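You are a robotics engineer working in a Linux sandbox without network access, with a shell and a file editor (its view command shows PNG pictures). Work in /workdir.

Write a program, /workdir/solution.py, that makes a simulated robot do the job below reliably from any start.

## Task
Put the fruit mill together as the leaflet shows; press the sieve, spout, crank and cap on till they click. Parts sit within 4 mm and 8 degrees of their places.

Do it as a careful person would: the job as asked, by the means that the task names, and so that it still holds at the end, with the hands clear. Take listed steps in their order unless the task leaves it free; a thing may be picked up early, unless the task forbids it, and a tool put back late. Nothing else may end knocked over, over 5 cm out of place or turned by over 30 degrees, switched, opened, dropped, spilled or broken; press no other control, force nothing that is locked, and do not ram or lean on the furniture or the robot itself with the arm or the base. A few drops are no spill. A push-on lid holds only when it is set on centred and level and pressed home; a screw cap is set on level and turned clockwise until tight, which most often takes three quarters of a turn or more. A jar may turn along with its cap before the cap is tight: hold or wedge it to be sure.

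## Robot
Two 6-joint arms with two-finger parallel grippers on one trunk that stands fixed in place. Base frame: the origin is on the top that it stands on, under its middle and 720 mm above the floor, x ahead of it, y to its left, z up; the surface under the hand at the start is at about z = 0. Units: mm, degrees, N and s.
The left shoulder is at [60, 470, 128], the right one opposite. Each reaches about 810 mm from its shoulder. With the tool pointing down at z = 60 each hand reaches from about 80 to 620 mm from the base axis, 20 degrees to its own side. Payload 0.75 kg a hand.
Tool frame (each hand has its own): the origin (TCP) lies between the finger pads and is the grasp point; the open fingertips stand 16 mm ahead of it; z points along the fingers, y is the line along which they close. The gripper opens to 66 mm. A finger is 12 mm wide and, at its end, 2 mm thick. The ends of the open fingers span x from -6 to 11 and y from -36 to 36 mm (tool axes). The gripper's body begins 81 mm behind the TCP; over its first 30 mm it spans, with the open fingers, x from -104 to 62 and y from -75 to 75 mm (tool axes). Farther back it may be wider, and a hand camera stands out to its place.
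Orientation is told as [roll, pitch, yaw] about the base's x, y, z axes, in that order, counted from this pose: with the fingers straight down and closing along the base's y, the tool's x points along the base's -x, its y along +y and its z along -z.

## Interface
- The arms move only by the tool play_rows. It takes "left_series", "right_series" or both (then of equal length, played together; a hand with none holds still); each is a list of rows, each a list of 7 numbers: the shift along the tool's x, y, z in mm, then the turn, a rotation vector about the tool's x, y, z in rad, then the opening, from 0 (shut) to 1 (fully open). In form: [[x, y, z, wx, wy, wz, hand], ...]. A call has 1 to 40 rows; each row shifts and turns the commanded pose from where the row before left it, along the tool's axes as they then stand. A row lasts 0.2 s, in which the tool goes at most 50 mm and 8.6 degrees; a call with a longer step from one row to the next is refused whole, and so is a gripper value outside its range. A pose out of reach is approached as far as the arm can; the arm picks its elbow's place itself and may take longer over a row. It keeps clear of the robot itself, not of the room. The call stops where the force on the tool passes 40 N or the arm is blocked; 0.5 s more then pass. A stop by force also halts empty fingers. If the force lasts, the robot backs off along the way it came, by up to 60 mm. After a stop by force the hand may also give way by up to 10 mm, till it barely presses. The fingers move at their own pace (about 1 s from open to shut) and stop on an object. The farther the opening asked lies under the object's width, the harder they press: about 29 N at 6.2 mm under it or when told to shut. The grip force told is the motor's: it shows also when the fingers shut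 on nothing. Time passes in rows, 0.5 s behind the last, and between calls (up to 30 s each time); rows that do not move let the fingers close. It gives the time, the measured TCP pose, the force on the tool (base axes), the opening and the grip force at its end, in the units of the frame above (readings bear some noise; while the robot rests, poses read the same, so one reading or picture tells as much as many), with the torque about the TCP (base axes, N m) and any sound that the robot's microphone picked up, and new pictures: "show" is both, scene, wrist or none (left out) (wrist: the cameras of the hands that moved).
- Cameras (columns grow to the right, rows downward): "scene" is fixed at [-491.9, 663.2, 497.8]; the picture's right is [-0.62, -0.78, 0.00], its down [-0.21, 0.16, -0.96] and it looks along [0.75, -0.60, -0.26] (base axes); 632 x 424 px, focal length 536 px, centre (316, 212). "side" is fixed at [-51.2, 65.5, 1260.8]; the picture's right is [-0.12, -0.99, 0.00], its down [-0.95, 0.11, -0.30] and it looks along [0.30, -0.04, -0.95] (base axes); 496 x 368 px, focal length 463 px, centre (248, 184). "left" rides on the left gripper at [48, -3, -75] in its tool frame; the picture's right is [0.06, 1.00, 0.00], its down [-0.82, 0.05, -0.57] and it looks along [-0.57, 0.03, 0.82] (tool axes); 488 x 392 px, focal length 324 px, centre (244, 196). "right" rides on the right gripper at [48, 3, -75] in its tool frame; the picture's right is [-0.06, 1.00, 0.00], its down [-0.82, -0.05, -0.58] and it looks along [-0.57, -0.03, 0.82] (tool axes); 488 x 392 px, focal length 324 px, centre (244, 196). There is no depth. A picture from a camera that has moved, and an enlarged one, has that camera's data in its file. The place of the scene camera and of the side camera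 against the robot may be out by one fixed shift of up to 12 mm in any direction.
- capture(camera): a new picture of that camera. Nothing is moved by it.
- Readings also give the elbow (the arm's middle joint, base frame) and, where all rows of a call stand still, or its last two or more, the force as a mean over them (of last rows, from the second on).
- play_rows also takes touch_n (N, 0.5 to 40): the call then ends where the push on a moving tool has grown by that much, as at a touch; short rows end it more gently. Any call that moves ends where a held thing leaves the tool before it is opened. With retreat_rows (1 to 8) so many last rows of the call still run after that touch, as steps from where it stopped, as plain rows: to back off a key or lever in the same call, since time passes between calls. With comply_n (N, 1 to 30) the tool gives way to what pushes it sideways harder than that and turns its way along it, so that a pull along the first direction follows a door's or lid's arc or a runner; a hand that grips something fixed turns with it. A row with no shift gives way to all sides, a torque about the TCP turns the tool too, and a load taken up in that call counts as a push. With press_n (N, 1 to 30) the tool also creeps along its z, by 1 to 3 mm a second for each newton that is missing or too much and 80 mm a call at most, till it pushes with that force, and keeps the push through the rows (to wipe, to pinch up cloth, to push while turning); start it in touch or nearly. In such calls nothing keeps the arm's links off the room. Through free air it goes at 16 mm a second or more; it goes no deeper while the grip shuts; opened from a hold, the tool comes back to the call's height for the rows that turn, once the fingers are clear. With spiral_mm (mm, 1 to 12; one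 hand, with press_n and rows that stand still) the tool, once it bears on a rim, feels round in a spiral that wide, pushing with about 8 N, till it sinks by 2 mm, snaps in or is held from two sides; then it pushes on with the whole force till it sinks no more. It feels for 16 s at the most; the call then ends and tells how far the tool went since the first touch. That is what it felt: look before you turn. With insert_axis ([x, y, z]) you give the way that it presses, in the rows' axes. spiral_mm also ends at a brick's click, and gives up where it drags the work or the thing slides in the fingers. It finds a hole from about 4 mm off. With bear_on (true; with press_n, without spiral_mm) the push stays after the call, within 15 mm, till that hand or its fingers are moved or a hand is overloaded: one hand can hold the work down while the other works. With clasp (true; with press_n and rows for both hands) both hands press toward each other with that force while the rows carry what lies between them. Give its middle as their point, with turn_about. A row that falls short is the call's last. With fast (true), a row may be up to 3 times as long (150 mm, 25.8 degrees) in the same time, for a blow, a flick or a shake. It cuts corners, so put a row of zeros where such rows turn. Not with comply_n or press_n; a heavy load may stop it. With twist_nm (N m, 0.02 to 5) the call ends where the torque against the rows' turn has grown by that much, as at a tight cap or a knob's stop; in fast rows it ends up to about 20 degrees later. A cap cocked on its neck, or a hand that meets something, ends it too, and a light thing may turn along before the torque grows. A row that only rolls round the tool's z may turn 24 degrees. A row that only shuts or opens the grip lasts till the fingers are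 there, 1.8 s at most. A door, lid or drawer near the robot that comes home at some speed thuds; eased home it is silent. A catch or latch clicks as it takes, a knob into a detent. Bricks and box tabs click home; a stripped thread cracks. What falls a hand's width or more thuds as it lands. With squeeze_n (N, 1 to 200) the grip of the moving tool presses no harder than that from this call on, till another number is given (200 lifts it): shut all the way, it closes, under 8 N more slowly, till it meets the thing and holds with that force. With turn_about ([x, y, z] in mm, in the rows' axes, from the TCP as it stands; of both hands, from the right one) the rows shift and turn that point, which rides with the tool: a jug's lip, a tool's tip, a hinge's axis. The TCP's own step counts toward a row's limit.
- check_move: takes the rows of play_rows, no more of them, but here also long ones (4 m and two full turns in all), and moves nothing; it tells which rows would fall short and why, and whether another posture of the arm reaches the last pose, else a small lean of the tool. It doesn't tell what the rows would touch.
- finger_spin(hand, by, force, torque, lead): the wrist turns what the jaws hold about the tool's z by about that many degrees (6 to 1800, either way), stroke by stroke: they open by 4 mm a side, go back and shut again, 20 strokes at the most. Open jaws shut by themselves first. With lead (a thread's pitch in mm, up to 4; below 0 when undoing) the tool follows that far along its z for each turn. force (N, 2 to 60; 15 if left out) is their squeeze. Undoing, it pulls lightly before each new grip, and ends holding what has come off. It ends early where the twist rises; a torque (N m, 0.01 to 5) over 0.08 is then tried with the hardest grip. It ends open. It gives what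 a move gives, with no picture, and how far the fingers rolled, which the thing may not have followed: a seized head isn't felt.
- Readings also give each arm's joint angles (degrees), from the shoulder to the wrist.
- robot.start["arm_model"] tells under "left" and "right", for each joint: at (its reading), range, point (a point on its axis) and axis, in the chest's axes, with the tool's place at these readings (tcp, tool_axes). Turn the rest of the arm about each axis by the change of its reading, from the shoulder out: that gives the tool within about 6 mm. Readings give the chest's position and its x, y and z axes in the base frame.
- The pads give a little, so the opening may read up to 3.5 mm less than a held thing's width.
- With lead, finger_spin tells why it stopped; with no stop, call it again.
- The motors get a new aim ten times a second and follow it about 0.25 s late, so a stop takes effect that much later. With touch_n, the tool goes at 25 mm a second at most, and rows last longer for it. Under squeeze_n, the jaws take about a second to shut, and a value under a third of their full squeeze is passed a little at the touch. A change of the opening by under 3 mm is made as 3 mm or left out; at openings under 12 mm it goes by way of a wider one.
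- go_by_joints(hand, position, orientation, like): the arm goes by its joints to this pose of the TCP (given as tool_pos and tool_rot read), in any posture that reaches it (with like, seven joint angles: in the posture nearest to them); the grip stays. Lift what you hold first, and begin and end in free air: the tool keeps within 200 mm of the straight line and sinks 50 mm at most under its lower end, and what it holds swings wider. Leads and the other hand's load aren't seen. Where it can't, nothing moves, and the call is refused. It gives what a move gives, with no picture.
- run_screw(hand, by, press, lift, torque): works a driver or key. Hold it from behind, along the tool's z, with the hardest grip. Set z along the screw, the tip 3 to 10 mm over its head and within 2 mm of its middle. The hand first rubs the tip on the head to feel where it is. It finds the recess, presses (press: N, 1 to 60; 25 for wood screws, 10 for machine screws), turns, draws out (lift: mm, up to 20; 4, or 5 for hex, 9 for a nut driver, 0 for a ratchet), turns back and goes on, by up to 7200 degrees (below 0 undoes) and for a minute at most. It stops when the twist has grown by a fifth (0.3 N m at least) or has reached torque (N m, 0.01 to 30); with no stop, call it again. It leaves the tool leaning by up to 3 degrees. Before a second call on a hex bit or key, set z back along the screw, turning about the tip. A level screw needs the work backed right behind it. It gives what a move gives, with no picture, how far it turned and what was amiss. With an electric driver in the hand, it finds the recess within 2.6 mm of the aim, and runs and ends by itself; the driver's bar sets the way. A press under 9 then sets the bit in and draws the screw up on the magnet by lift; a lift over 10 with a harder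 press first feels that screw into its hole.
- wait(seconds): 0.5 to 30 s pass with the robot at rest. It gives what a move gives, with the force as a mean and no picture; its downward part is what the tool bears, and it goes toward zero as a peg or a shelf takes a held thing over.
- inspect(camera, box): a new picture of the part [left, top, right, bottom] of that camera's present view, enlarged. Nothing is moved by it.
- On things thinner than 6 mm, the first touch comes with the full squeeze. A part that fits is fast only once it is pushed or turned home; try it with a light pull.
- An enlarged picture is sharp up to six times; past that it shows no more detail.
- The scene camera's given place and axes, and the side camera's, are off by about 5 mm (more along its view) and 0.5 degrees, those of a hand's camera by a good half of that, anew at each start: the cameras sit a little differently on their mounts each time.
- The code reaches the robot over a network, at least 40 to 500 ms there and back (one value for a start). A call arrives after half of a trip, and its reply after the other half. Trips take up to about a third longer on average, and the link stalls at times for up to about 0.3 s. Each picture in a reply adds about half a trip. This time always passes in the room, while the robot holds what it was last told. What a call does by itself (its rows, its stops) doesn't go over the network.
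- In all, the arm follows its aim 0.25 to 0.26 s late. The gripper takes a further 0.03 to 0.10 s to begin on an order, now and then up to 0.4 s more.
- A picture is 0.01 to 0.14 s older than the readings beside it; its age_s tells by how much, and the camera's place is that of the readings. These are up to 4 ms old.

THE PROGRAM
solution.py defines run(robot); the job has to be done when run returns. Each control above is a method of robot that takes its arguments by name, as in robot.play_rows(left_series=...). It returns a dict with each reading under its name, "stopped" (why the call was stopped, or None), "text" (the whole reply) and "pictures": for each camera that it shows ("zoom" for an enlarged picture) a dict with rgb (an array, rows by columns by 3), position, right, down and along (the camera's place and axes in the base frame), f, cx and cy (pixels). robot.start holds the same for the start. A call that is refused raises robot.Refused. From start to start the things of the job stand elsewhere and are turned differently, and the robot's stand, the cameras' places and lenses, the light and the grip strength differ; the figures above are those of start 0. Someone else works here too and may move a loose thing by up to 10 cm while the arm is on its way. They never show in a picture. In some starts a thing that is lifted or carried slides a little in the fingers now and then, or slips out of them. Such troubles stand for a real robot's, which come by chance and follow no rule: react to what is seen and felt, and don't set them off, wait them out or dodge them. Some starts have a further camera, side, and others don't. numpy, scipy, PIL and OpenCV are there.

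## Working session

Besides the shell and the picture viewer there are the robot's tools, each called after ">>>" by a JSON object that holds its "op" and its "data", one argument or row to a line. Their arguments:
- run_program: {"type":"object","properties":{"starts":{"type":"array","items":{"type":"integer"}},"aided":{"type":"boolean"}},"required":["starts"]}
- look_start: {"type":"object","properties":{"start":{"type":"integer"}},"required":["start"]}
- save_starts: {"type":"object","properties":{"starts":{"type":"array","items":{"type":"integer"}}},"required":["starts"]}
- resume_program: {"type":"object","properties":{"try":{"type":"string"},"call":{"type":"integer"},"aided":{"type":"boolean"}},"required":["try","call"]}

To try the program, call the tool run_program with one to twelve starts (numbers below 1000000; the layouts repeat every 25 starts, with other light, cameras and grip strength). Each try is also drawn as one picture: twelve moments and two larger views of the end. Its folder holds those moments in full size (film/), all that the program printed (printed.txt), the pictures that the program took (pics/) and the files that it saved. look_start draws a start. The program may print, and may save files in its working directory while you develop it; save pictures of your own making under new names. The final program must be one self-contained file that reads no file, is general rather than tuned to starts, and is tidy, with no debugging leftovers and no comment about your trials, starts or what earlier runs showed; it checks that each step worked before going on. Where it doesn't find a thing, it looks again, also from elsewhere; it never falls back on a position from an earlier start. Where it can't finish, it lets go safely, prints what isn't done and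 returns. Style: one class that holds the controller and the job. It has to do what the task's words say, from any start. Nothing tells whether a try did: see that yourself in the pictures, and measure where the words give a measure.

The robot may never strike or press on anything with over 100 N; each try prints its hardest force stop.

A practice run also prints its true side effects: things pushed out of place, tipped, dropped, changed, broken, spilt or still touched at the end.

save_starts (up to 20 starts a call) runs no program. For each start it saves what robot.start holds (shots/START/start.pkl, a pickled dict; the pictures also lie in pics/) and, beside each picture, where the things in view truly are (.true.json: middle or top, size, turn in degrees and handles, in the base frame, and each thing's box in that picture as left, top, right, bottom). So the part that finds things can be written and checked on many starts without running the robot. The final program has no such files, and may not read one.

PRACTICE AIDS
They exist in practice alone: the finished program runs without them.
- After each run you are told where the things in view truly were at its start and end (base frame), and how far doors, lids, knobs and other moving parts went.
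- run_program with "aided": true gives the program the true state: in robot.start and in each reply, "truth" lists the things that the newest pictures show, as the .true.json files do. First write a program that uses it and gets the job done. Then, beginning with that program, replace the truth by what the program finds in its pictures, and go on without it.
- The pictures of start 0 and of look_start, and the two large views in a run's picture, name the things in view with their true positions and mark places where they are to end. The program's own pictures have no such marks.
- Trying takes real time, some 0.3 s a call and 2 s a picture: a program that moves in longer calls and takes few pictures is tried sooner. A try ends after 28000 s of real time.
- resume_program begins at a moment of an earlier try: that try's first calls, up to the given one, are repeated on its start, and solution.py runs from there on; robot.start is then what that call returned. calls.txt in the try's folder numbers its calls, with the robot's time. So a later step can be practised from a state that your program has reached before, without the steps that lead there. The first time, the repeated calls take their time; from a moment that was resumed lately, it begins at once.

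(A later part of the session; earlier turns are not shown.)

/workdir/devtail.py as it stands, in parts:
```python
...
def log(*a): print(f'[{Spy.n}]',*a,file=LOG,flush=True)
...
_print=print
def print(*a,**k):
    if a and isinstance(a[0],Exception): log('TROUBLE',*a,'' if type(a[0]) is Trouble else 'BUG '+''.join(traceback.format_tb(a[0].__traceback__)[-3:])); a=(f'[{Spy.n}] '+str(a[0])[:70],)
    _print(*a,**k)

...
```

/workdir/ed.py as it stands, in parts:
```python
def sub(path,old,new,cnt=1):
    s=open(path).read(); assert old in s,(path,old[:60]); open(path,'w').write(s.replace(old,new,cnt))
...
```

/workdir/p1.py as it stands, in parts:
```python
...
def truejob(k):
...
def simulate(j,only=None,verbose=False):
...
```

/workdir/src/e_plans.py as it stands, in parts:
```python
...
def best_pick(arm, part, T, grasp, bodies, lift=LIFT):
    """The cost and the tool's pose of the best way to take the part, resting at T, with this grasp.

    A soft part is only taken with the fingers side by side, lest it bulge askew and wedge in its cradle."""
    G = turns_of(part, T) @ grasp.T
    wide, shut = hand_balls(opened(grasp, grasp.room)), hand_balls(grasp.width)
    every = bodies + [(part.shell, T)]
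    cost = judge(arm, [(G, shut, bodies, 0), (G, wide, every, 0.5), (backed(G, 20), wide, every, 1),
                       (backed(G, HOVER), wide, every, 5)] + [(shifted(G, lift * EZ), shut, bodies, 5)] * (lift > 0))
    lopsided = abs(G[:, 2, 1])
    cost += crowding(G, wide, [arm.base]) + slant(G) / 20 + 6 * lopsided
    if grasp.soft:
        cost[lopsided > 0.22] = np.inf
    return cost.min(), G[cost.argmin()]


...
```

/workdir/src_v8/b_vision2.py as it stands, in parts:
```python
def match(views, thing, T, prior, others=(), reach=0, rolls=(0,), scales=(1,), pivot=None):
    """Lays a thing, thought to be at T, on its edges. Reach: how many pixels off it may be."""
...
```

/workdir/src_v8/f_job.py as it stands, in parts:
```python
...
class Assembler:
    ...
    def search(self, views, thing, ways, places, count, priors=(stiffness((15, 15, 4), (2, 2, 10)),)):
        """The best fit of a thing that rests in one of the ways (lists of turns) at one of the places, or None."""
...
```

```bash
cd /workdir && python3 - <<'E'
from ed import *
sub(E,'''    if grasp.soft:
        cost[lopsided > 0.22] = np.inf
''','''    cost += 10 * grasp.soft * (lopsided > 0.22)
''')
sub(E,"A soft part is only taken with the fingers side by side, lest it bulge askew and wedge in its cradle.","A soft part is best taken with the fingers side by side, lest it bulge askew and wedge in its cradle.")
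E
python3 build.py x14.py && (python3 p1.py "[6,15]" & python3 p1.py "[10]"; wait); cat src/g_job.py | sed -n 1,330p
```

```text
10 [ 355. -128.] sea9 cra9 capL11 hop4 pus5
6 [ 305. -128.] sea9 cra10 capL10 hop1 pus1
15 [ 355. -128.] hop4>290,-440 sea24 cra14 capL11 hop1 pus13>186,-238(6s) pus10

    def look_at(self, point, distance, count):
        """Views of a point from different sides, by whichever arm gets there more easily."""
        arms = [arm for arm in self.arms.values() if arm.load is None]
        options = [(vantages(arm, point, distance, self.bodies())[:count], arm) for arm in arms]
        postures, arm = max(options, key=lambda option: len(option[0]))
        self.open_hand(arm)
        views = []
        for q in postures:
            self.travel(arm, q)
            views.append(self.anchored(self.look(arm)))
        return views

    def anchored(self, view):
        """The view, with its camera's pose corrected by the mill or the rack that it shows."""
        for mark in (self.mill, self.rack):
            found = match([view], mark, mark.T, stiffness(5, 1), self.screens(mark.name), 12)
            if found.score > 0.25 and found.points > 100:
                view.T = mark.T @ inverse(found.T) @ view.T
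                break
        return view

    def open_hand(self, arm):
        if arm.opening < 1:
            self.set_grip(arm, WIDEST)

    def find_again(self, part):
        """Looks for a part that has gone: round where it last was, unless that has just misled; then everywhere."""
        table, views, last, attempt = floor_grid((-40, 760), (-720, 300), 6), [], part.last, part.searches
        part.last, part.searches = None, attempt + 1
        if last is not None and attempt % 2 == 0:
            views = self.look_at(last * (1, 1, 0.5), 330, 3)
            if self.locate(views, part, around(table, last, 170)):
                return
        for arm in self.arms.values():
            self.open_hand(arm)
            views += self.look_round(arm, attempt)
            if self.locate(views, part, table):
                return
        raise Trouble(f'the {part.name} is nowhere to be seen')

    def expected(self, views, part):
        """The fits of a part where it may well be: in its cradle, or on the way to its seat."""
        berth, others = self.berth(part), self.screens(part.name)
        poses = [shifted(T, -d * berth.way) for T in rolled(berth.T, range(-75, 76, 25) if part.keyed else [0])
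                 for d in (np.arange(0, part.run, 7) if part.cradle is not None else [0])] * (part is self.due())
        for T in poses + ([] if part.cradle is None else [self.rack.T @ part.cradle]):
            near = best_views(views, part, T, 3, others)
            if near and np.mean([tinted(view, part, T, others) for view in near]) > 0.2:
                found = match(near, part, T, stiffness(4, 5), others, 6)
                found.colour = np.mean([tinted(view, part, found.T, others) for view in near])
                yield found

    def locate(self, views, part, places):
        """Finds a part in the views; what is doubtful is looked at from nearer by."""
        if part.cradle is not None:
            yaws = [about(EZ, yaw) @ self.rack.T[:3, :3] for yaw in range(-32, 33, 8)]
            nearby = around(floor_grid((0, 700), (-400, 400), 8), self.rack.T[:3, 3], 130)
            rack = self.search(views, self.rack, [yaws], nearby, 2)
            if rack and rack.score > 0.25 and rack.points > 300 and norm(rack.T[:3, 3] - self.rack.T[:3, 3]) > 10:
                self.move_rack(rack.T)

        def best_of(fits):
            return max((f for f in fits if f and f.score > 0.14), default=None, key=evidence)

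        for enough in (0.33, 0.24):
            found = best_of([*self.expected(views, part), self.find(views, part, places)])
            if found is None or found.score < 0.33:
                askew = self.find_askew(views, part, places)
                if askew and askew.score > (found.score if found else 0.14) + 0.04:
                    found = best_of([found, askew])
            if found is None:
                return False
            others = self.screens(part.name)
            found = match_thread(best_views(views, part, found.T, 3, others), part, found, others)
            if found.score > enough and found.colour > 0.2:
                part.T = shifted(found.T, -EZ * min(apply(found.T, part.corners)[:, 2].min(), 0))
                return True
            if enough > 0.3:
                middle = apply(found.T, part.middle)
                views, places = self.look_at(middle, 240, 3), around(places, middle, 60)
        return False

    # ------------------------------------------------------------ planning
    def berth(self, part):
        """A part's place on the mill, the way in which it goes on and the offset at which that way begins."""
        T = self.mill.T @ part.place
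        way = part.sense * T[:3, 2]
        return Bag(T=T, way=way, final=True, entry=part.aside * self.mill.T[:3, 0] - part.run * way,
                   landmark=apply(self.mill.T, vec(10, 0, 70)))

    def obstacles(self, part, left_out=()):
        """What the hand must keep clear of, and what the part itself must keep clear of on its seat."""
        return (self.bodies(part.name, *left_out),
                self.bodies(part.name, 'mill', *left_out, *(p.name for p in self.parts if p.done)))

    def plan(self, part, grasps, left_out=(), lift=LIFT):
        """The best arm, grasp and tool poses to take the part and bring it to its place, or None."""
        berth, (bodies, loose) = self.berth(part), self.obstacles(part, left_out)
        best = Bag(cost=np.inf)
        for grasp in sorted(grasps, key=lambda g: g.cost):
            for arm in self.arms.values():
                cost = grasp.cost + (arm.side == 'left')
                if cost < best.cost:
                    taking, G = best_pick(arm, part, part.T, grasp, bodies, lift)
                    if cost + taking < best.cost:
                        putting, S = best_put(arm, part, grasp, berth, bodies, loose, None if lift else G)
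                        if cost + taking + putting < best.cost:
                            best = Bag(cost=cost + taking + putting, part=part, arm=arm, grasp=grasp,
                                       pick=inverse(part.T) @ G, put=S, berth=berth)
        return best if np.isfinite(best.cost) else None

    def stations(self, part, arms):
        """Poses in which the part could be set down, the roomiest and handiest for these arms first."""
        spots = floor_grid((110, 600), (-600, 140), 20)
        spots = spots[(spots[:, :2] @ self.table[:, :2].T + self.table[:, 2]).max(1) < -20]
        inside = footing(self.rack, spots)
        spots[inside > 0, 2] = BOARD

        def room_among(bodies):
            free = [gaps(np.c_[spots + z * EZ, np.zeros(len(spots))], bodies, 150, False) for z in (3, 35)]
            return np.min(free, 0) - part.radius

        cradles = (self.rack.shell[1:], self.rack.T)
        room = np.minimum(room_among(self.bodies(part.name, 'rack') + [cradles]), abs(inside) - part.radius)
        handiest = vec(330, np.mean([dict(right=-200, left=40)[arm.side] for arm in arms]), 0)
        worth = np.minimum(room, 35) - np.linalg.norm(spots - handiest, axis=1) / 12
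        if part is not self.due():
            busy = [((-150, 290), (-95, 95), self.mill.T), ((-190, 190), (-600, 600), self.rack.T)]
            busy += [((-110, 110), (-110, 110), pose(p.T[:3, 3]))
                     for p in self.parts[:2] + [self.due() or part] if p is not part and self.loose(p)]
            worth += sum(np.minimum(room_among([([block(x, y, (-200, 200))], T)]), 0) for x, y, T in busy) / 2
        for spot in spots[peaks(np.where(room > 0, worth, -np.inf), spots, 40, 50)]:
            for turns in resting_turns(part):
                for R in turns[::2]:
                    yield pose(spot - EZ * (part.corners @ R[2]).min() - vec(1, 1, 0) * (R @ part.middle), R)

    def stopover(self, part, holder=None, limit=np.inf, left_out=(), helps=lambda T: True):
        """A plan to set the part down where it can be taken well and where that helps, or None."""
        berth, (bodies, loose) = self.berth(part), self.obstacles(part, left_out)

        def best_few(grasps, rate):
            grasps = [grasp for grasp in grasps if clears_table(part, grasp)]
            rated = [(rate(arm, grasp)[0] + grasp.cost, arm, grasp) for arm in self.arms.values() for grasp in grasps]
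            rated = sorted((option for option in rated if option[0] < limit), key=lambda option: option[0])
            return [option for k, option in enumerate(rated)
                    if not any(o[1] is option[1] and angle(o[2].T[:3, 2], option[2].T[:3, 2]) < 15
                               and o[2].T[:3, 1] @ option[2].T[:3, 1] > 0 for o in rated[:k])][:8]

        def cheapest(options, T):
            rated = [(cost + taking, S, arm, grasp) for cost, arm, grasp in options
                     for taking, S in [best_pick(arm, part, T, grasp, bodies)]]
            return min(rated, key=lambda option: option[0])

        first = [(0, holder, holder.grasp)] if holder else best_few(
            part.grasps + part.rescues, lambda arm, grasp: best_pick(arm, part, part.T, grasp, bodies))
        second = best_few(part.grasps, lambda arm, grasp: best_put(arm, part, grasp, berth, bodies, loose))
        if not first or not second:
            return None
        best, useless = None, []
        for k, T in zip(range(300), self.stations(part, (first[0][1], second[0][1]))):
            spot = apply(T, part.middle)
            if best and limit < 6 + first[0][0] / 3 + second[0][0] + k / (30 if part is self.due() else 3):
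                break
            if any(norm((spot - other)[:2]) < 5 for other in useless):
                continue
            setting, S, arm, grasp = cheapest(first, T)
            cost = 3 + setting / 3
            if cost + second[0][0] < limit and (cost := cost + cheapest(second, T)[0]) < limit:
                if not helps(T):
                    useless.append(spot)
                    continue
                pick = None if holder else inverse(part.T) @ best_pick(arm, part, part.T, grasp, bodies)[1]
                limit, best = cost, Bag(cost=cost, part=part, arm=arm, grasp=grasp, pick=pick, put=S, berth=parking(T))
        return best

    def next_move(self, part):
        """The plan for the part, with as wide a margin round loose things as there is room for."""
        for self.margin in MARGINS:
            if plan := self.best_move(part):
                plan.part.relaid += not plan.berth.final
                return plan
        self.lose(part, part.T, 'cannot be taken where it lies')

    def best_move(self, part):
        """The plan that puts the part on; failing that, one that lays it down better or clears its way."""
        plan = self.plan(part, part.grasps)
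        if plan and plan.cost > 16 and not part.relaid:
            plan = self.stopover(part, limit=plan.cost - 2) or plan
        berth = self.berth(part)
        ends = [apply(T, part.middle) for T in (part.T, berth.T, shifted(berth.T, berth.entry))]
        near = {p.name: min(norm(apply(p.T, p.middle) - end) for end in ends) - p.radius
                for p in self.parts if p is not part and self.loose(p) and p.relaid < 3}
        names = sorted((name for name in near if near[name] < 170), key=near.get)
        plan = plan or self.stopover(part)
        for group in [*itertools.permutations(names, 1), *itertools.permutations(names[:3], 2)]:
            other = self.things[group[0]]
            if not plan and self.feasible(part, group, other, other.T):
                plan = self.stopover(other, helps=lambda T: self.feasible(part, group[1:], other, T))
        return plan

    def feasible(self, part, left_out, other, T):
        """Whether the part could be handled if some things were gone and another one stood at T."""
        truly, other.T = other.T, T
        plan = self.plan(part, part.grasps, left_out) or self.stopover(part, left_out=left_out)
        other.T = truly
        return plan is not None

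    def revise(self, arm):
        """The plan for the held part, made anew if that has slid in the fingers."""
        plan, part = arm.plan, arm.load
        slide = nudge_between(arm.grasp.T, inverse(arm.grip), apply(arm.grasp.T, arm.grasp.contact))
        if part.round:
            slide = nudge_between(plan.put, self.tool_for(plan), apply(plan.put, FINGERTIP))
        if norm(slide[:3]) > 4 or norm(slide[3:]) > 0.12:
            arm.grasp = Bag(**{**vars(arm.grasp), 'T': inverse(arm.grip)})
            cost, S = best_put(arm, part, arm.grasp, self.berth(part), *self.obstacles(part))
            if plan.berth.final and np.isfinite(cost):
                arm.plan = Bag(**{**vars(plan), 'grasp': arm.grasp, 'put': S})
            else:
                arm.plan = self.stopover(part, arm) or plan
        return arm.plan

    # ------------------------------------------------------------ taking a part
    def racked(self, part):
        if part.cradle is None or part.T is None:
            return False
        step = nudge_between(self.rack.T @ part.cradle, part.T, part.T[:3, 3])
        return norm(step[:3]) < 8 and angle(part.T[:3, 2], self.rack.T[:3, 0]) < 6

    def move_rack(self, T):
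        for part in self.parts:
            if self.racked(part):
                part.T = T @ inverse(self.rack.T) @ part.T
        self.rack.T = T

    def sight_rack(self, views, reach, pivot):
        """Corrects the place of the rack together with the parts in it."""
        racked = [part for part in self.parts if self.racked(part)]
        solids = self.rack.solids + [placed(s, inverse(self.rack.T) @ part.T) for part in racked for s in part.solids]
        found = match(views, Bag(solids=solids), self.rack.T, stiffness((12, 12, 3), (0.4, 0.4, 1.5)),
                      self.screens('rack', *(part.name for part in racked)), reach, pivot=pivot)
        if found.score > 0.18:
            self.move_rack(found.T)
        return found.score > 0.18

    def lose(self, part, T, why):
        part.T, part.last, part.done = None, apply(T, part.middle), False
        raise Trouble(f'the {part.name} {why}')

    def shows(self, view, part, found):
        return found.score > 0.15 and tinted(view, part, found.T, self.screens(part.name)) > part.vivid

    def observe(self, view, part, reach):
        """Corrects the place of a resting part by one view."""
        tries = [(part.T, stiffness((8, 8, 1.5), (1, 1, 1 if abs(part.T[2, 2]) > 0.95 else 6)), reach)]
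        if part.T[2, 3] > 90:
            tries = [(part.T, stiffness((2, 2, 0.2 if part.T[2, 2] > 0.95 else 6), (3, 3, 10), part.T[:3, :3]), reach)]
        if self.racked(part) and self.sight_rack([view], reach, part.T[:3, 3]):
            tries.insert(0, (part.T, stiffness((1, 1, 3), (1.5, 1.5, 5), part.T[:3, :3]), min(reach, 8)))
        for T, prior, reach in tries:
            found = match([view], part, T, prior, self.screens(part.name), reach)
            if self.shows(view, part, found):
                part.T = found.T
                return
        self.lose(part, part.T, 'is not where it was seen')

    def reach_for(self, plan, shift=np.zeros(3)):
        """Brings the open fingers round the part, or so far beside it."""
        arm, part = plan.arm, plan.part
        self.set_grip(arm, opened(plan.grasp, plan.grasp.room + norm(shift)))
        if arm.gap > arm.opening * WIDEST + 6:
            arm.refuge = backed(tool_pose(arm), HOVER)
            self.open_hand(arm)
            raise Trouble(f'something is between the {arm.side} fingers')
        self.travel(arm, readings_for(arm, backed(shifted(part.T @ plan.pick, shift), HOVER)))
        arm.refuge = tool_pose(arm)
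        for reach, distance, tolerance in ((42 if part.T[2, 3] < 90 else 20, 24, 1.5), (8, 0, 0.8)):
            self.observe(self.look(arm), part, reach)
            G = backed(shifted(part.T @ plan.pick, shift), distance)
            if self.approach(arm, G, G[:3, 2], tolerance, 8) > 2.5 * tolerance:
                if self.approach(arm, G, G[:3, 2], 2.5 * tolerance, 4) > 2.5 * tolerance + 1:
                    arm.adrift = True
                    raise Trouble(f'the {arm.side} hand does not get to the {part.name}')

    def take(self, plan):
        arm, part, grasp, rack = plan.arm, plan.part, plan.grasp, self.rack.T
        self.reach_for(plan)
        start = tool_pose(arm)
        self.set_grip(arm, 0, squeeze_n=12 if grasp.soft else 200)
        arm.load, arm.grip, arm.grasp, arm.plan = part, inverse(plan.pick), grasp, plan
        arm.grip[[0, 2], 3] = (inverse(start) @ part.T)[[0, 2], 3]
        part.T = None
        if norm(self.rack.T[:3, 3] - rack[:3, 3]) < 15:
            self.move_rack(rack)
        if not self.check_load(arm, self.look(arm), 12) and abs(arm.gap - grasp.width + 1) > 2.5:
            self.leave(arm, 'was not taken properly')

    def leave(self, arm, why):
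        """Opens the fingers on a part that rests on something."""
        part, arm.load = arm.load, None
        self.set_grip(arm, opened(arm.grasp, 6), squeeze_n=200)
        self.lose(part, tool_pose(arm) @ arm.grip, why)

    def check_load(self, arm, view, reach=0):
        """Makes sure that something is in the fingers; tells whether the view shows how the part lies there."""
        tool, part, grasp = tool_pose(arm, view.q), arm.load, arm.grasp
        reach = 36 if grasp.soft else reach
        felt = arm.gap > max(0.6, 0.3 * grasp.width)
        if felt and grasp.soft and arm.gap < grasp.width - 5:
            return True
        if felt or grasp.width < 5:
            pivot, prior = apply(tool, grasp.contact), stiffness((3, 0.6, 3), (2, 8, 2), tool[:3, :3])
            fits = []
            for turn in (0, 0, 12, -12, 25, -25, 40, -40, 60, -60)[:1 if grasp.soft else None]:
                T = nudge(np.r_[0, 0, 0, np.radians(turn) * tool[:3, 1]], pivot) @ tool @ arm.grip
                found = match([view], part, T, prior, self.screens(), 24 if fits else reach, pivot=pivot)
                fits.append((self.shows(view, part, found) * (found.score - 0.09 * bool(fits)), found.T))
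                if fits[0][0] > 0.22:
                    break
            score, T = max(fits, key=lambda fit: fit[0])
            if score > 0.15:
                arm.grip = inverse(tool) @ T
                return True
        if not felt:
            arm.load = None
            self.lose(part, tool @ arm.grip, 'is not in the fingers')
        return False

    def fetch(self, part):
```

```bash
cd /workdir && cat > p8.py <<'E'
import sys
k=int(sys.argv[1]); sys.argv=sys.argv[:1]
exec(open('/workdir/p1.py').read())
j=truejob(k); _print(simulate(j,None,True))
E
python3 p8.py 15; sed -n 330,660p src/g_job.py
```

```text
hopper: right cost 3.7 g0.0 w3.6 d7.5 pick z[-0.  0. -1.] x[-1.  0.  0.] put z[-0.  0. -1.] x[-1.  0.  0.] STATION [ 290. -440.    0.] z[0. 0. 1.] 14
bowl: right cost 1.7 g0.0 w3.2 d9.0 pick z[ 0.  0. -1.] x[-0.5 -0.9 -0. ] put z[ 0.  0. -1.] x[-0.2 -1.  -0. ] 14
cup: right cost 4.3 g0.0 w49.8 d8.0 pick z[ 0. -0. -1.] x[-0.9  0.3 -0. ] put z[-0.  0. -1.] x[ 0.2 -1.  -0. ] 14
auger: right cost 3.1 g0.0 w29 d8.0 pick z[-0.   0.5 -0.9] x[ 0.  -0.9 -0.5] put z[-0.   0.5 -0.9] x[ 0.  -0.9 -0.5] 14
seal: right cost 24.2 g1.2 w55.6 d4.0 pick z[ 0.3  0.6 -0.7] x[ 0.2 -0.8 -0.6] put z[-0.   0.6 -0.8] x[ 0.  -0.8 -0.6] 14
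sieve: right cost 6.9 g1.2 w39.8 d8.0 pick z[ 0.1  0.6 -0.8] x[ 0.1 -0.8 -0.6] put z[-0.   0.6 -0.8] x[ 0.  -0.8 -0.6] 14
spout: right cost 3.0 g0.0 w31.2 d6.0 pick z[-0.   0.5 -0.9] x[ 0.  -0.9 -0.5] put z[-0.   0.5 -0.9] x[ 0.  -0.9 -0.5] 14
collar: left cost 7.0 g1.8 w23.4 d1.5 pick z[ 0.  -0.5 -0.9] x[-0.   0.9 -0.5] put z[ 0.  -0.5 -0.9] x[-0.   0.9 -0.5] 14
crank: right cost 13.6 g0.0 w6 d5.0 pick z[ 0.5  0.  -0.9] x[0.9 0.  0.5] put z[ 0.5 -0.  -0.9] x[0.9 0.  0.5] 14
cap: left cost 11.5 g2.5 w21.2 d2.5 pick z[ 0.  -0.4 -0.9] x[-0.   0.9 -0.4] put z[ 0.  -0.4 -0.9] x[-0.   0.9 -0.4] 14
hopper: right cost 0.7 g0.0 w3.6 d7.5 pick z[-0.  0. -1.] x[-1.  0.  0.] put z[ 0.  0. -1.] x[0.3 0.9 0. ] 14
pusher: right cost 12.8 g0.0 w14.4 d6.0 pick z[ 0.  -0.1 -1. ] x[-0.2  1.  -0.1] put z[-0.   0.1 -1. ] x[ 0.5 -0.9 -0.1] STATION [ 186. -238.   19.] z[ 0.5 -0.9 -0.1] 14
pusher: right cost 9.7 g5.0 w24.6 d6.0 pick z[-0.4  0.7 -0.6] x[ 0.3 -0.5 -0.8] put z[-0.4  0.5 -0.8] x[-0.5  0.6  0.6] 14
hop4>290,-440 sea24 cra14 capL11 hop1 pus13>186,-238 pus10
    def fetch(self, part):
        plan = self.next_move(part)
        self.take(plan)
        arm, low = plan.arm, tool_pose(plan.arm)
        refuge, arm.refuge = arm.refuge, None
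        self.line(arm, shifted(low, LIFT * EZ))
        if not self.check_load(arm, self.look(arm), 12) and not plan.grasp.soft:
            self.line(arm, low)
            arm.refuge = refuge
            self.leave(arm, 'does not lie well in the fingers')
        plan.part.searches = 0

    # ------------------------------------------------------------ putting a part on
    def sight_seat(self, arm, part, view, reach):
        """The shift from where the part's seat is thought to be to where this view has it."""
        held = [] if arm.load is None else [(part.shell, tool_pose(arm, view.q) @ arm.grip)]
        mouth = apply(self.mill.T @ part.place, part.lead - part.sense * part.gates[0] * EZ)
        found = match([view], self.mill, self.mill.T, stiffness(2.5, 0.4), self.screens('mill') + held, reach,
                      pivot=mouth)
        shift = found.pivot - mouth if found.score > 0.15 else np.zeros(3)
        base = self.things[part.base]
        if base is not self.mill and held:
            T = shifted(base.T, shift)
            found = match([view], base, T, stiffness(0.7, 0.7), self.screens(base.name) + held, pivot=mouth + shift)
            if found.score > 0.15:
                step = apply(found.T @ inverse(self.mill.T @ base.place), mouth) - mouth - shift
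                shift = shift + step - found.T[:3, 2] * (step @ found.T[:3, 2])
        return shift

    def tool_for(self, plan, shift=0):
        """The tool's pose, near to the planned one, that lays the held part on its seat.

        A slant of the part in the fingers is made good as far as the arm can; the seat sets the rest straight."""
        arm, seat, R = plan.arm, plan.put @ inverse(plan.grasp.T), (plan.put @ plan.arm.grip)[:3, :3]
        turn = rotvec(seat[:3, :3] @ R.T if plan.part.keyed else swing(R[:, 2], seat[:3, 2]))
        T = pose(plan.berth.T[:3, 3] + shift + plan.part.bias * plan.berth.final, rotation(turn) @ R)
        left = np.linspace(0, 1, 6)
        lead = apply(T, plan.part.lead)
        S = np.array([nudge(np.r_[0, 0, 0, -share * turn], lead) @ T @ inverse(arm.grip) for share in left])
        cost = strain(arm, readings_for(arm, S)) + crowding(S, HAND_BODY, self.bodies(plan.part.name))
        return S[np.argmin(cost + left * np.degrees(norm(turn)))]

    def aim(self, plan, reach):
        """Looks at the held part and its seat; gives the tool's pose for the seated part."""
        view = self.look(plan.arm)
        self.check_load(plan.arm, view, reach)
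        return self.tool_for(plan, self.sight_seat(plan.arm, plan.part, view, reach))

    def astray(self, plan, S):
        """The shift that would bring the held part's leading end to its seat."""
        lead = apply(plan.arm.grip, plan.part.lead)
        return apply(S, lead) - apply(tool_pose(plan.arm), lead)

    def to_go(self, plan, S):
        return self.astray(plan, S) @ plan.berth.way

    def engage(self, plan, S, gate):
        """Tries the held part on, a little differently each time, till it passes the gate."""
        arm, way = plan.arm, plan.berth.way
        across, depth = unit(np.cross(way, EX + 0.3 * EZ)), min(6.5, gate - 1)
        for k in range(24):
            aside = about(way, 137.5 * k) @ across * 0.5 * np.sqrt(k)
            self.approach(arm, shifted(S, aside - (gate + 3.5) * way), way, 0.8, 4)
            self.follow(arm, self.straight(arm, shifted(S, aside - (gate - depth) * way), 2), firm=False)
            S = self.aim(plan, 6)
            if self.to_go(plan, S) < max(gate - depth + 3, 6):
                return shifted(S, way * self.to_go(plan, S) - self.astray(plan, S))
        raise Trouble(f'the {plan.part.name} does not go on')

    def insert(self, plan, S):
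        """Brings the held part through the narrow places that are still ahead and slides it home.

        Where it sticks far from home, that counts as one more narrow place."""
        arm, way, part = plan.arm, plan.berth.way, plan.part
        if part.standing:
            self.engage(plan, S, part.gates[0])
            return
        for gate in part.gates:
            if self.to_go(plan, S) > gate - 3:
                S = self.engage(plan, S, gate)
        self.sounds.clear()
        past = (0 if part.clicked else -2.5) if part.clicks else part.beyond - plan.grasp.short
        for _ in range(3):
            path = self.straight(arm, shifted(S, way * past), 2)
            touch = min(20 + 1.2 * drag(arm, S, way), 38)
            self.follow(arm, path[-5::-3][::-1] + path[-4:], firm=False, touch_n=touch)
            if self.to_go(plan, S) < 25:
                break
            S = self.aim(plan, 6)
            S = self.engage(plan, S, self.to_go(plan, S))
        if part.clicks and not part.clicked:
            self.click(plan, S)

    def click(self, plan, S):
        """Presses till the part clicks. The auger passes a push from behind on to the sieve, so that is kept small."""
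        part = plan.part
        most = 12.5 if plan.grasp.short else (16 if part.sense > 0 else 24) + 4 * min(part.presses, 2)
        part.presses += not plan.grasp.short
        if plan.arm.sure and not self.sounds:
            self.press(plan.arm, S, plan.berth.way, np.arange(0, most, 0.8 if part.sense > 0 else 2))
        part.clicked = 'snap' in self.sounds
        for name in ('sieve', 'crank')[:self.sounds.count('pop')]:
            self.things[name].clicked = self.things[name].done = False

    def let_go(self, arm):
        """Opens the fingers, draws back and looks at how the part has come to rest."""
        part, T, final = arm.load, tool_pose(arm), arm.plan.berth.final
        part.T, arm.load, arm.refuge = T @ arm.grip, None, backed(T, HOVER)
        self.set_grip(arm, opened(arm.grasp, 3.5), squeeze_n=200)
        self.withdraw(arm)
        self.set_grip(arm, WIDEST)
        if not final:
            self.observe(self.look(arm), part, 24 if arm.grasp.soft else 10)
            return
        self.examine(arm, part, 24 if arm.grasp.soft else 10)
        if part.standing:
            self.measure([part], apply(part.T, part.middle), 250, 2)
            miss = (arm.plan.berth.T - part.T)[:3, 3] * (1, 1, 0)
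            part.bias = (part.bias + miss / 2).clip(-4, 4)

    def examine(self, arm, part, reach):
        """Takes the place of a part on the mill from where the hand is."""
        view = self.look(arm)
        shift = self.sight_seat(arm, part, view, 8)
        if part.keyed:
            part.T = pose(part.T[:3, 3], self.berth(part).T[:3, :3])
        self.observe(view, part, reach)
        part.T = shifted(part.T, -shift)

    def measure(self, parts, point, distance, count):
        """Takes the places of parts on the mill from several views of a point."""
        views = self.look_at(point, distance, count)
        for part in parts:
            found = match(views, part, part.T, stiffness(3, 5), self.screens(part.name), 8)
            if found.points > 80 and found.score > 0.27:
                part.T = found.T

    def withdraw(self, arm):
        refuge, arm.refuge = arm.refuge, None
        if refuge is not None:
            self.line(arm, refuge)

    def put(self, plan):
        """Carries the held part to its berth and leaves it there."""
        arm, berth, gates = plan.arm, plan.berth, plan.part.gates
        self.travel(arm, readings_for(arm, shifted(self.tool_for(plan), berth.entry)))
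        if berth.final:
            S = self.aim(plan, 12)
            arm.refuge = tool_pose(arm)
            self.approach(arm, shifted(S, -berth.way * (gates[0] + 9)), berth.way, 1.5)
            self.insert(plan, self.aim(plan, 4))
        else:
            self.check_load(arm, self.look(arm), 12)
            self.approach(arm, shifted(self.tool_for(plan), 8 * EZ), -EZ, 1.0)
            self.follow(arm, self.straight(arm, shifted(self.tool_for(plan), -2 * EZ), 2), firm=False)
        self.let_go(arm)

    def push_home(self, part):
        """Takes hold of a part that is already on its way in, and brings it home."""
        part.pushes += 1
        plan = self.plan(part, part.holds, lift=0)
        if plan is None:
            raise Trouble(f'there is no way to push the {part.name} home')
        self.take(plan)
        S = self.aim(plan, 0)
        plan.arm.refuge = shifted(S, plan.berth.entry)
        centred = shifted(S, -plan.berth.way * self.to_go(plan, S))
        if norm(self.astray(plan, centred)) > 4:
            self.line(plan.arm, centred, 2)
        self.insert(plan, S)
        self.let_go(plan.arm)

    def sight_crank(self, arm, crank):
        """Takes the swing of the crank on its seat from where the hand is."""
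        view, seat, others = self.anchored(self.look(arm)), self.berth(crank).T, self.screens(crank.name)
        prior = stiffness((0.7, 0.7, 3), (1.5, 1.5, 10), seat[:3, :3])
        fits = [match([view], crank, T, prior, others, 10, pivot=seat[:3, 3]) for T in rolled(seat, range(-60, 61, 10))]
        fits = [found for found in fits if self.shows(view, crank, found)]
        if not fits:
            self.lose(crank, crank.T, 'is not on its seat')
        crank.T = max(fits, key=lambda found: found.score * min(found.points, 120)).T

    def trim(self, crank):
        """Looks along the shaft and swings the crank plumb, by closing the fingers loosely on its knob.

        The crank has some play on the shaft and falls back a little, so it is swung too far, and farther each time."""
        plan, beyond = self.plan(crank, crank.nudges, lift=0), 0
        if plan is None:
            raise Trouble('there is no way to get at the crank')
        arm, aside = plan.arm, plan.berth.T[:3, 1]
        for nudges in range(6):
            self.set_grip(arm, WIDEST)
            self.travel(arm, readings_for(arm, backed(plan.put, HOVER)))
            self.sight_crank(arm, crank)
            off = -aside @ crank.T[:3, :3] @ KNOB
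            if abs(off) < 4 or nudges == 5:
                break
            beyond = np.clip(beyond * (beyond * off > 0) + off / 2, -9, 9)
            self.reach_for(plan, (off + beyond) * aside)
            for room in (0.3, 12):
                self.set_grip(arm, opened(plan.grasp, room))
            self.withdraw(arm)

    # ------------------------------------------------------------ the job
    def misfit(self, part):
        """How far a part is short of its place, how far beside it and by what angle it is turned from it."""
        berth = self.berth(part)
        step = apply(berth.T, part.middle * EZ) - apply(part.T, part.middle * EZ)
        short = step @ berth.way
        turn = max(angle(part.T[:3, k], berth.T[:3, k]) for k in ((0, 2) if part.keyed else (2,)))
        return short, norm(step - short * berth.way), turn

    def threaded(self, part):
        """Whether the part is so near its seat that it is pushed there rather than fetched."""
        short, beside, _ = self.misfit(part)
        return -6 < short < part.run and beside < part.play and angle(part.T[:3, 2], self.berth(part).T[:3, 2]) < 25

    def sits(self, part):
        """Whether the part is in its place; a little more is allowed once it has been pushed often enough.

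        A vessel that is not quite upright is perched on the rim of its ring."""
        (short, beside, turn), lenient = self.misfit(part), part.pushes >= part.patience
        if part.clicks:
            return part.clicked and self.threaded(part) and turn < (6.5 if part.keyed else 8)
        return (-4 < short < part.leeway[lenient] and beside < (3.8 if lenient else 3)
                and turn < (3.3 if part.standing and not lenient else 7))

    def recover(self):
        """After a mishap: learns what the hands still hold and brings them into the clear."""
        for arm in self.arms.values():
            arm.shunned.append(arm.q)
            if arm.load is not None:
                self.set_grip(arm, 0)
                try:
                    self.check_load(arm, self.look(arm), 20)
                except Trouble as trouble:
                    print(trouble)
            if arm.load is None and arm.opening == 0:
                self.set_grip(arm, opened(arm.grasp, 6), squeeze_n=200)
            self.withdraw(arm)

    def due(self):
        return next((part for part in self.parts if not part.done), None)

    def advance(self, part):
        """Does the next step that brings the part toward its place, from whatever state things are in."""
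        holder = next((arm for arm in self.arms.values() if arm.load is not None), None)
        missing = [p for p in self.parts if p.T is None and (p is part or p.last is not None)]
        if holder is not None:
            self.put(self.revise(holder))
        elif missing:
            self.find_again(missing[0])
        elif self.sits(part):
            part.T, part.done = self.berth(part).T, True
            for arm in self.arms.values():
                arm.shunned.clear()
        elif self.threaded(part) and part.keyed and part.clicked:
            self.trim(part)
        elif self.threaded(part):
            self.push_home(part)
        else:
            self.fetch(part)

    def review(self):
        """Looks the finished mill over; a part that is out of place counts as not done. Tells whether all is well."""
        self.measure(self.parts, apply(self.mill.T, vec(60, 0, 90)), 300, 4)
        self.trim(self.things['crank'])
        for part in self.parts:
            part.pushes = max(part.pushes, part.patience)
            part.done = self.sits(part)
        return self.due() is None

    def assemble(self):
        """Advances part by part till a review finds all well, or a part has given too much trouble."""
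        reviews, troubled = 0, False
        while True:
            part = self.due()
            try:
                if troubled:
                    troubled = False
                    self.recover()
                if part is None:
                    reviews += 1
                    if reviews > 3 or self.review():
                        return
                elif part.setbacks < SETBACKS and part.steps < 40:
                    part.steps += 1
                    self.advance(part)
                else:
                    return
            except Exception as trouble:
                print(trouble)
                troubled = True
                if part is not None:
                    part.setbacks += 1

    def set_down(self, arm):
        """Lays the held part on the first free spot that the arm reaches."""
        part, bodies = arm.load, self.bodies()
        for T in self.stations(part, [arm]):
            cost, S = best_pick(arm, part, T, arm.grasp, bodies)
            if np.isfinite(cost):
                arm.plan = Bag(part=part, arm=arm, grasp=arm.grasp, put=S, berth=parking(T))
                return self.put(arm.plan)
        raise Trouble(f'there is no place to set the {part.name} down')

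    def finish(self):
        """Sets down what is still held, takes the hands away and tells what is not done."""
        for arm in self.arms.values():
            try:
                self.withdraw(arm)
                if arm.load is not None:
                    self.set_down(arm)
                self.travel(arm, self.lookout(arm, HOME))
            except Exception as trouble:
                print(trouble)
        undone = [part.name for part in self.parts if not part.done]
        print('Not done: ' + ', '.join(undone) if undone else 'The mill is put together.')

    def run(self):
        for attempt in range(3):
            try:
                self.survey(attempt)
            except Exception as trouble:
                print(trouble)
            else:
                self.assemble()
                break
        self.finish()
```

```bash
cd /workdir && cat devtail.py x14.py; ls; ls runs 2>/dev/null | tail -5; cat scan.py
```

```text
import pickle,traceback,os,time
np.set_printoptions(precision=2,suppress=True,linewidth=200)
LOG=open('log.txt','w')
def log(*a): print(f'[{Spy.n}]',*a,file=LOG,flush=True)
class Spy:
    n=0; rec=[]; truth={}
    def __init__(s,r): s._r=r; s.start=r.start if 'scene' in r.start.get('pictures',{}) and 'arm_model' in r.start and 'left' in r.start['pictures'] else pickle.load(open('/workdir/shots/4/start.pkl','rb')); s.Refused=r.Refused; s.see(r.start)
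    def see(s,r):
        for t in r.get('truth') or []: Spy.truth[t['name']]=t
    def __getattr__(s,k):
        def f(**kw):
            r=getattr(s._r,k)(**kw); Spy.n+=1; s.see(r)
            Spy.rec.append((Spy.n,k,{a:b for a,b in kw.items() if 'series' not in a},{a:b for a,b in r.items() if a not in('pictures','truth')}))
            extra=[l for l in r['text'].split('\n') if not l.startswith(('time:','left_','right_','chest')) and 'joints allow' not in l and 'stops so far' not in l]
            if k not in('capture','check_move') and (r['stopped'] or extra): log('REPLY',r['stopped'],' | '.join(extra)[:400])
            return r
        return f
def checkpoint(job,tag):
    pickle.dump((Spy.n,{k:v for k,v in vars(job).items() if k!='robot' and not callable(v)}),open(f'ck_{tag}.pkl','wb')); log('checkpoint',tag)
def restore(job,path):
    Spy.n,d=pickle.load(open(path,'rb'))
    fresh={p.name:vars(p) for p in job.parts}
    mill=vars(job.mill); vars(job).update(d); job.mill.solids=job.mill.shell=mill['solids']
    for p in job.parts: vars(p).update({k:v for k,v in fresh[p.name].items() if k not in('T','done','clicked','last','presses','relaid') or k not in vars(p)})
    for t in (job.mill,job.rack): t.middle=t.middle
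    job.sounds=[]; job.margin=MARGINS[0]; job.table=job.table if job.table is not None else ConvexHull(np.vstack([apply(t.T,t.corners) for t in job.things.values() if t.T is not None]+[a.shoulder for a in job.arms.values()])[:,:2]).equations; job.survey=lambda a: None
    for a in job.arms.values():
        if a.load is not None: a.load=job.things[a.load.name]
        vars(a).setdefault('shunned',[]); vars(a).setdefault('adrift',False); a.base=([lathe(BASE_GUARD)],pose(a.shoulder*(1,1,0)))
    job.fence_off()
def draw(view,edges,tag,scale=2):
    im=np.ascontiguousarray(cv2.resize(view.rgb,None,fx=scale,fy=scale,interpolation=cv2.INTER_CUBIC))
    for e in edges:
        if len(e.P):
            for (u,v),s in zip((project(view,e.P)[0]+0.5)*scale-0.5,backing(view,e)):
                cv2.circle(im,(int(round(u*8)),int(round(v*8))),8,(0,255,0) if s>0.25 else (255,0,255),-1,cv2.LINE_AA,3)
    cv2.imwrite(f'o_{Spy.n:04d}_{tag}.jpg',im[...,::-1])
_match=match
def match(views,thing,T,prior,others=(),*a,**k):
    f=_match(views,thing,T,prior,others,*a,**k)
    if not hasattr(thing,'name'): thing.name='loaded'
    if DRAW and views:
        d=nudge_between(T,f.T,f.pivot)
        log('  match',thing.name,round(f.score,2),f.points,d[:3].round(1),np.degrees(d[3:]).round(1))
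        draw(views[0],[visible_edges(views[0],[(thing.solids,f.T)],others)],thing.name)
    return f
DRAW=False
def run(robot):
    pickle.dump(robot.start,open('start.pkl','wb')); spy=Spy(robot); job=Assembler(spy); t0=time.time()
    try: main(job)
    except Exception: tb=traceback.format_exc(); log(tb); print(tb[-120:])
    pickle.dump(Spy.rec,open('rec.pkl','wb')); print('calls',Spy.n,'real',round(time.time()-t0))
_approach=Assembler.approach; _arrive=Assembler.arrive; MISS=[]
def arrive(self,arm,path,gain=1.0):
    _arrive(self,arm,path,gain); MISS.append(self.offset(arm,path[-1]))
def approach(self,arm,T,way,*a,**k):
    MISS.clear(); r=_approach(self,arm,T,way,*a,**k)
    log('  approach',' '.join(f'{norm(m-way*(m@way)):.1f}/{m@way:.1f}' for m in MISS)); return r
Assembler.approach=approach; Assembler.arrive=arrive
_grip=Assembler.set_grip
def set_grip(self,arm,gap,**o):
    _grip(self,arm,gap,**o); log('  grip',round(gap,1),'->',arm.gap,self.reply[arm.side+'_gripper_force'])
Assembler.set_grip=set_grip
def describe(job,part,p):
    if p is None: return f'{part.name}: no plan'
    part=p.part; G=p.put if p.pick is None else part.T@p.pick
    return f'{part.name}: {p.arm.side} cost {p.cost:.1f} g{p.grasp.cost:.1f} w{p.grasp.width} d{16-p.grasp.contact[2]:.1f} pick z{G[:3,2].round(1)} x{G[:3,0].round(1)} put z{p.put[:3,2].round(1)} x{p.put[:3,0].round(1)}'+('' if p.berth.final else f' STATION {p.berth.T[:3,3].round()} z{p.berth.T[:3,2].round(1)}')
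def where(job,arm,S,tag=''):
    """error of the held part's lead in the mill frame"""
    R=job.mill.T[:3,:3]; T=tool_pose(arm); p=arm.load
    e=(apply(T@arm.grip,p.lead)-apply(S@arm.grip,p.lead))@R; a=np.degrees(rotvec(T[:3,:3]@S[:3,:3].T))@R
    c=chain(arm.shoulder,joints_for(arm.shoulder,arm.aim)+arm.error[:6])[0]
    log(tag,'at',e.round(1),'rot',a.round(1),'aim',((c[:3,3]-T[:3,3])@R).round(1),'F',(arm.force@R).round(0),'gap',arm.gap)

def snap(job,arm,tag):
    v=job.look(arm); cv2.imwrite(f's_{Spy.n:04d}_{tag}.jpg',v.rgb[::-1,::-1,::-1]); return v

def wrap(name,before=None,after=None):
    f=getattr(Assembler,name)
    def g(self,*a,**k):
        if before: before(self,*a,**k)
        r=f(self,*a,**k)
        if after: after(self,r,*a,**k)
        return r
    setattr(Assembler,name,g)
EVENTS=[]
wrap('take',lambda j,p: log(describe(j,p.part,p)))
wrap('engage',None,lambda j,S,p,S0,gate: where(j,p.arm,S,f'engaged {gate}'))
wrap('aim',None,lambda j,S,p,reach: log('  to go',round(j.to_go(p,S),1)))
def _pre(j,*a): j.n0=len(Spy.rec)
wrap('press',_pre,lambda j,r,arm,S,way,F: (log('press',' '.join('%.0f%s'%(-np.dot(x[3][arm.side+'_ft_force'],way),'!'*('snap' in x[3]['text'])+'POP'*('pop' in x[3]['text'])) for x in Spy.rec[j.n0-1:]),'side',Spy.rec[-2][3][arm.side+'_ft_force']@j.mill.T[:3,1:3],'drag',round(drag(arm,S,way))),where(j,arm,S,'after')))
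wrap('insert',None,lambda j,r,p,S: where(j,p.arm,S,'seated'))
wrap('sits',None,lambda j,r,part: j.misfit(part)[1]<20 and log('SITS',part.name,r,np.round(j.misfit(part),1),part.clicked))
wrap('find_again',lambda j,p: log('FIND AGAIN',p.name,p.last),lambda j,r,p: log('FOUND',p.name,apply(p.T,p.middle).round(),p.T[:3,2].round(2)))
wrap('advance',None,lambda j,r,part: part.done and checkpoint(j,part.name))
wrap('survey',None,lambda j,r,a: checkpoint(j,'survey'))
wrap('recover',lambda j: checkpoint(j,f'trouble{Spy.n}'))
wrap('restate',lambda j,a: log('RESTATE',np.degrees(a.lag).round(1),a.adrift),lambda j,r,a: log('  restated',np.degrees(joints_for(a.shoulder,a.aim)-a.q).round(1)))
wrap('put',lambda j,p: log('PUT',p.part.name,'final' if p.berth.final else p.berth.T[:3,3].round()))
_print=print
def print(*a,**k):
    if a and isinstance(a[0],Exception): log('TROUBLE',*a,'' if type(a[0]) is Trouble else 'BUG '+''.join(traceback.format_tb(a[0].__traceback__)[-3:])); a=(f'[{Spy.n}] '+str(a[0])[:70],)
    _print(*a,**k)

_shows=Assembler.shows
def shows(self,view,part,found):
    r=_shows(self,view,part,found); log('  tint',part.name,round(float(tinted(view,part,found.T,self.screens(part.name))),2)); return r
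Assembler.shows=shows
def _draw_on(j,r,a):
    global DRAW
    DRAW=True
    log('SURVEY mill',j.mill.T[:3,3].round(),j.mill.T[:3,0].round(2),' '.join(f'{t.name} {None if t.T is None else apply(t.T,t.middle).round().astype(int)}' for t in j.things.values() if t.cradle is None))
wrap('survey',None,_draw_on)
def main(job):
    job.run()
SETBACKS=5
a0.out
a1.out
all_cal.pkl
all_cal2.pkl
all_cal3.pkl
b0.out
b1.out
build.py
calib.py
dev.py
devtail.py
e1.py
e2.py
e3.py
ed.py
ev.sh
exp2_base.py
exp_base.py
final_054.py
finger.pkl
geo_all.py
geo_loose.py
geo_mill.py
geo_rack.py
guard.pkl
kin.py
layouts.pkl
lg.sh
mill_cal.pkl
mk.sh
mkexp.py
mont.py
off.py
p1.py
p2.py
p3.py
p4.py
p5.py
p6.py
p6_0.out
p6_1.out
p6_2.out
p6_3.out
p7.py
p8.py
p9.py
pics
plot_sweeps.py
rack_cal.pkl
rack_cams.pkl
raw.py
raw2.py
replay.py
runs
scan.py
shots
sm.py
solution.py
src
src_v1
src_v2
src_v3
src_v4
src_v5
src_v6
src_v7
src_v8
st1.py
start0
t1.py
t10.py
t11.py
t12.py
t13.py
t14.py
t15.py
t16.out
t16.py
t17.py
t18.py
t19.py
t2.py
t20.py
t21.py
t22.py
t23.py
t24.py
t25.py
t26.py
t27.py
t28.py
t3.py
t30.py
t31.py
t32.py
t33.py
t34.py
t4.py
t40.py
t41.py
t42.py
t43.py
t44.py
t45.py
t46.py
t47.py
t48.py
t49.py
t5.py
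t50.py
t51.py
t52.py
t53.py
t54.py
t55.py
t56.py
t57.py
t58.py
t59.py
t6.py
t7.py
t8.py
t9.py
tab.py
tri.py
x1.py
x10.py
x11.py
x12.py
x13.py
x14.py
x15.py
x16.py
x17.py
x18.py
x19.py
x2.py
x20.py
x3.py
x4.py
x5.py
x6.py
x7.py
x8.py
x9.py
069_start260
069_start261
069_start262
069_start263
070_start260
import sys,re,glob,collections
for run in sorted(sum((glob.glob(f'/workdir/runs/{a}_*') for a in sys.argv[1:]),[])):
    try: L=open(run+'/log.txt').read().split('\n')
    except FileNotFoundError: continue
    out=[]; togo=0; part=None
    for l in L:
        m=re.match(r'\[(\d+)\] +(\w+): (right|left)',l)
        if m: part=m[2]; togo=0
        if 'STATION' in l: out.append(f'{part}>')
        if 'to go' in l: togo+=1
        if 'engaged' in l:
            if togo>4: out.append(f'{part}:tries{togo}')
            togo=0
        m=re.search(r'SITS (\w+) False \[(.*)\] (\w+)',l)
        if m: out.append(f'{m[1]}:F[{" ".join(m[2].split())}]')
        if 'TROUBLE' in l: out.append('!'+l.split('TROUBLE')[1].strip()[4:44])
        if 'heard' in l and ('pop' in l or 'thud' in l): out.append(l.split('heard:')[1].strip()[:12])
        if 'stopped in row' in l and 'as much as was asked' not in l: out.append(f'{part}:STOP')
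    print(run.split('/')[-1][4:].replace('start',''),'; '.join(out))
```

```bash
cd /workdir && python3 - <<'E'
import glob,re
rows=[]
for run in sorted(glob.glob('runs/0[3-7]*')):
    try: L=open(run+'/log.txt').read().split('\n')
    except FileNotFoundError: continue
    for i,l in enumerate(L):
        m=re.match(r'\[(\d+)\] +seal: (right|left) cost (\S+) g(\S+) w(\S+) d(\S+) pick z\[(.*?)\]',l)
        if m:
            g=[re.search(r'grip 0 -> (\S+)',x) for x in L[i:i+40]]
            g=[x[1] for x in g if x]
            tr=[x for x in L[i:i+70] if 'TROUBLE' in x and 'seal' in x]
            rows.append((run[5:],m[3],m[5],m[6],g[:1],bool(tr)))
import collections
for r in rows:
    if r[4] and (float(r[4][0])>27 or r[5]) : print(r)
print(len(rows), collections.Counter((r[2],round(float(r[4][0]))) for r in rows if r[4]))
E
```

```text
('037_start102', '5.7', '55.6', '4.0', ['29.8'], False)
('038_start100', '5.8', '55.6', '4.0', ['27.1'], False)
('038_start101', '8.8', '55.6', '4.0', ['28.4'], False)
('038_start102', '5.8', '55.6', '4.0', ['27.2'], False)
('038_start103', '6.9', '55.6', '4.0', ['26.7'], True)
('039_start103', '6.9', '55.6', '4.0', ['27.0'], True)
('039_start103', '9.1', '55.6', '4.0', ['54.2'], True)
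('039_start103', '9.1', '55.6', '4.0', ['54.2'], True)
('039_start103', '8.5', '55.6', '4.0', ['53.9'], True)
('039_start103', '13.1', '55.6', '4.0', ['53.9'], False)
('039_start105', '5.8', '55.6', '4.0', ['27.4'], False)
('039_start105', '5.4', '55.6', '4.0', ['53.8'], False)
('039_start106', '9.3', '55.6', '4.0', ['28.5'], True)
('039_start106', '5.6', '55.6', '4.0', ['54.0'], True)
('039_start106', '13.0', '55.6', '4.0', ['55.5'], True)
('041_start106', '9.3', '55.6', '4.0', ['28.8'], False)
('042_start106', '5.5', '55.6', '4.0', ['53.4'], True)
('042_start106', '13.0', '55.6', '4.0', ['55.2'], True)
('042_start106', '12.2', '55.6', '4.0', ['55.2'], True)
('042_start106', '13.8', '55.6', '4.0', ['53.7'], False)
('042_start106', '13.4', '55.6', '4.0', ['55.5'], False)
('043_start107', '5.4', '55.6', '4.0', ['53.5'], False)
('043_start112', '5.4', '55.6', '4.0', ['53.6'], False)
('043_start112', '5.4', '55.6', '4.0', ['53.5'], False)
('043_start115', '5.4', '55.6', '4.0', ['53.5'], False)
('045_start106', '5.5', '55.6', '4.0', ['53.4'], False)
('045_start106', '5.4', '55.6', '4.0', ['53.4'], False)
('046_start110', '8.3', '55.6', '4.0', ['33.3'], True)
('046_start110', '5.4', '55.6', '4.0', ['53.4'], False)
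('046_start140', '5.4', '55.6', '4.0', ['53.6'], False)
('047_start120', '5.4', '55.6', '4.0', ['53.5'], False)
('048_start129', '5.4', '55.6', '4.0', ['53.5'], False)
('048_start139', '5.4', '55.6', '4.0', ['53.6'], False)
('048_start142', '5.5', '55.6', '4.0', ['53.6'], False)
('058_start221', '7.3', '55.6', '4.0', ['25.1'], True)
('060_start245', '5.4', '55.6', '4.0', ['53.6'], False)
('064_start231', '5.4', '55.6', '4.0', ['53.3'], False)
('069_start260', '8.1', '55.6', '4.0', ['35.6'], True)
133 Counter({('55.6', 25): 87, ('55.6', 54): 17, ('55.6', 27): 6, ('55.6', 53): 5, ('55.6', 26): 4, ('55.6', 28): 2, ('55.6', 56): 2, ('55.6', 55): 2, ('55.6', 30): 1, ('55.6', 29): 1, ('55.6', 33): 1, ('3.5', 4): 1, ('55.6', 36): 1, ('3.5', 3): 1})
```

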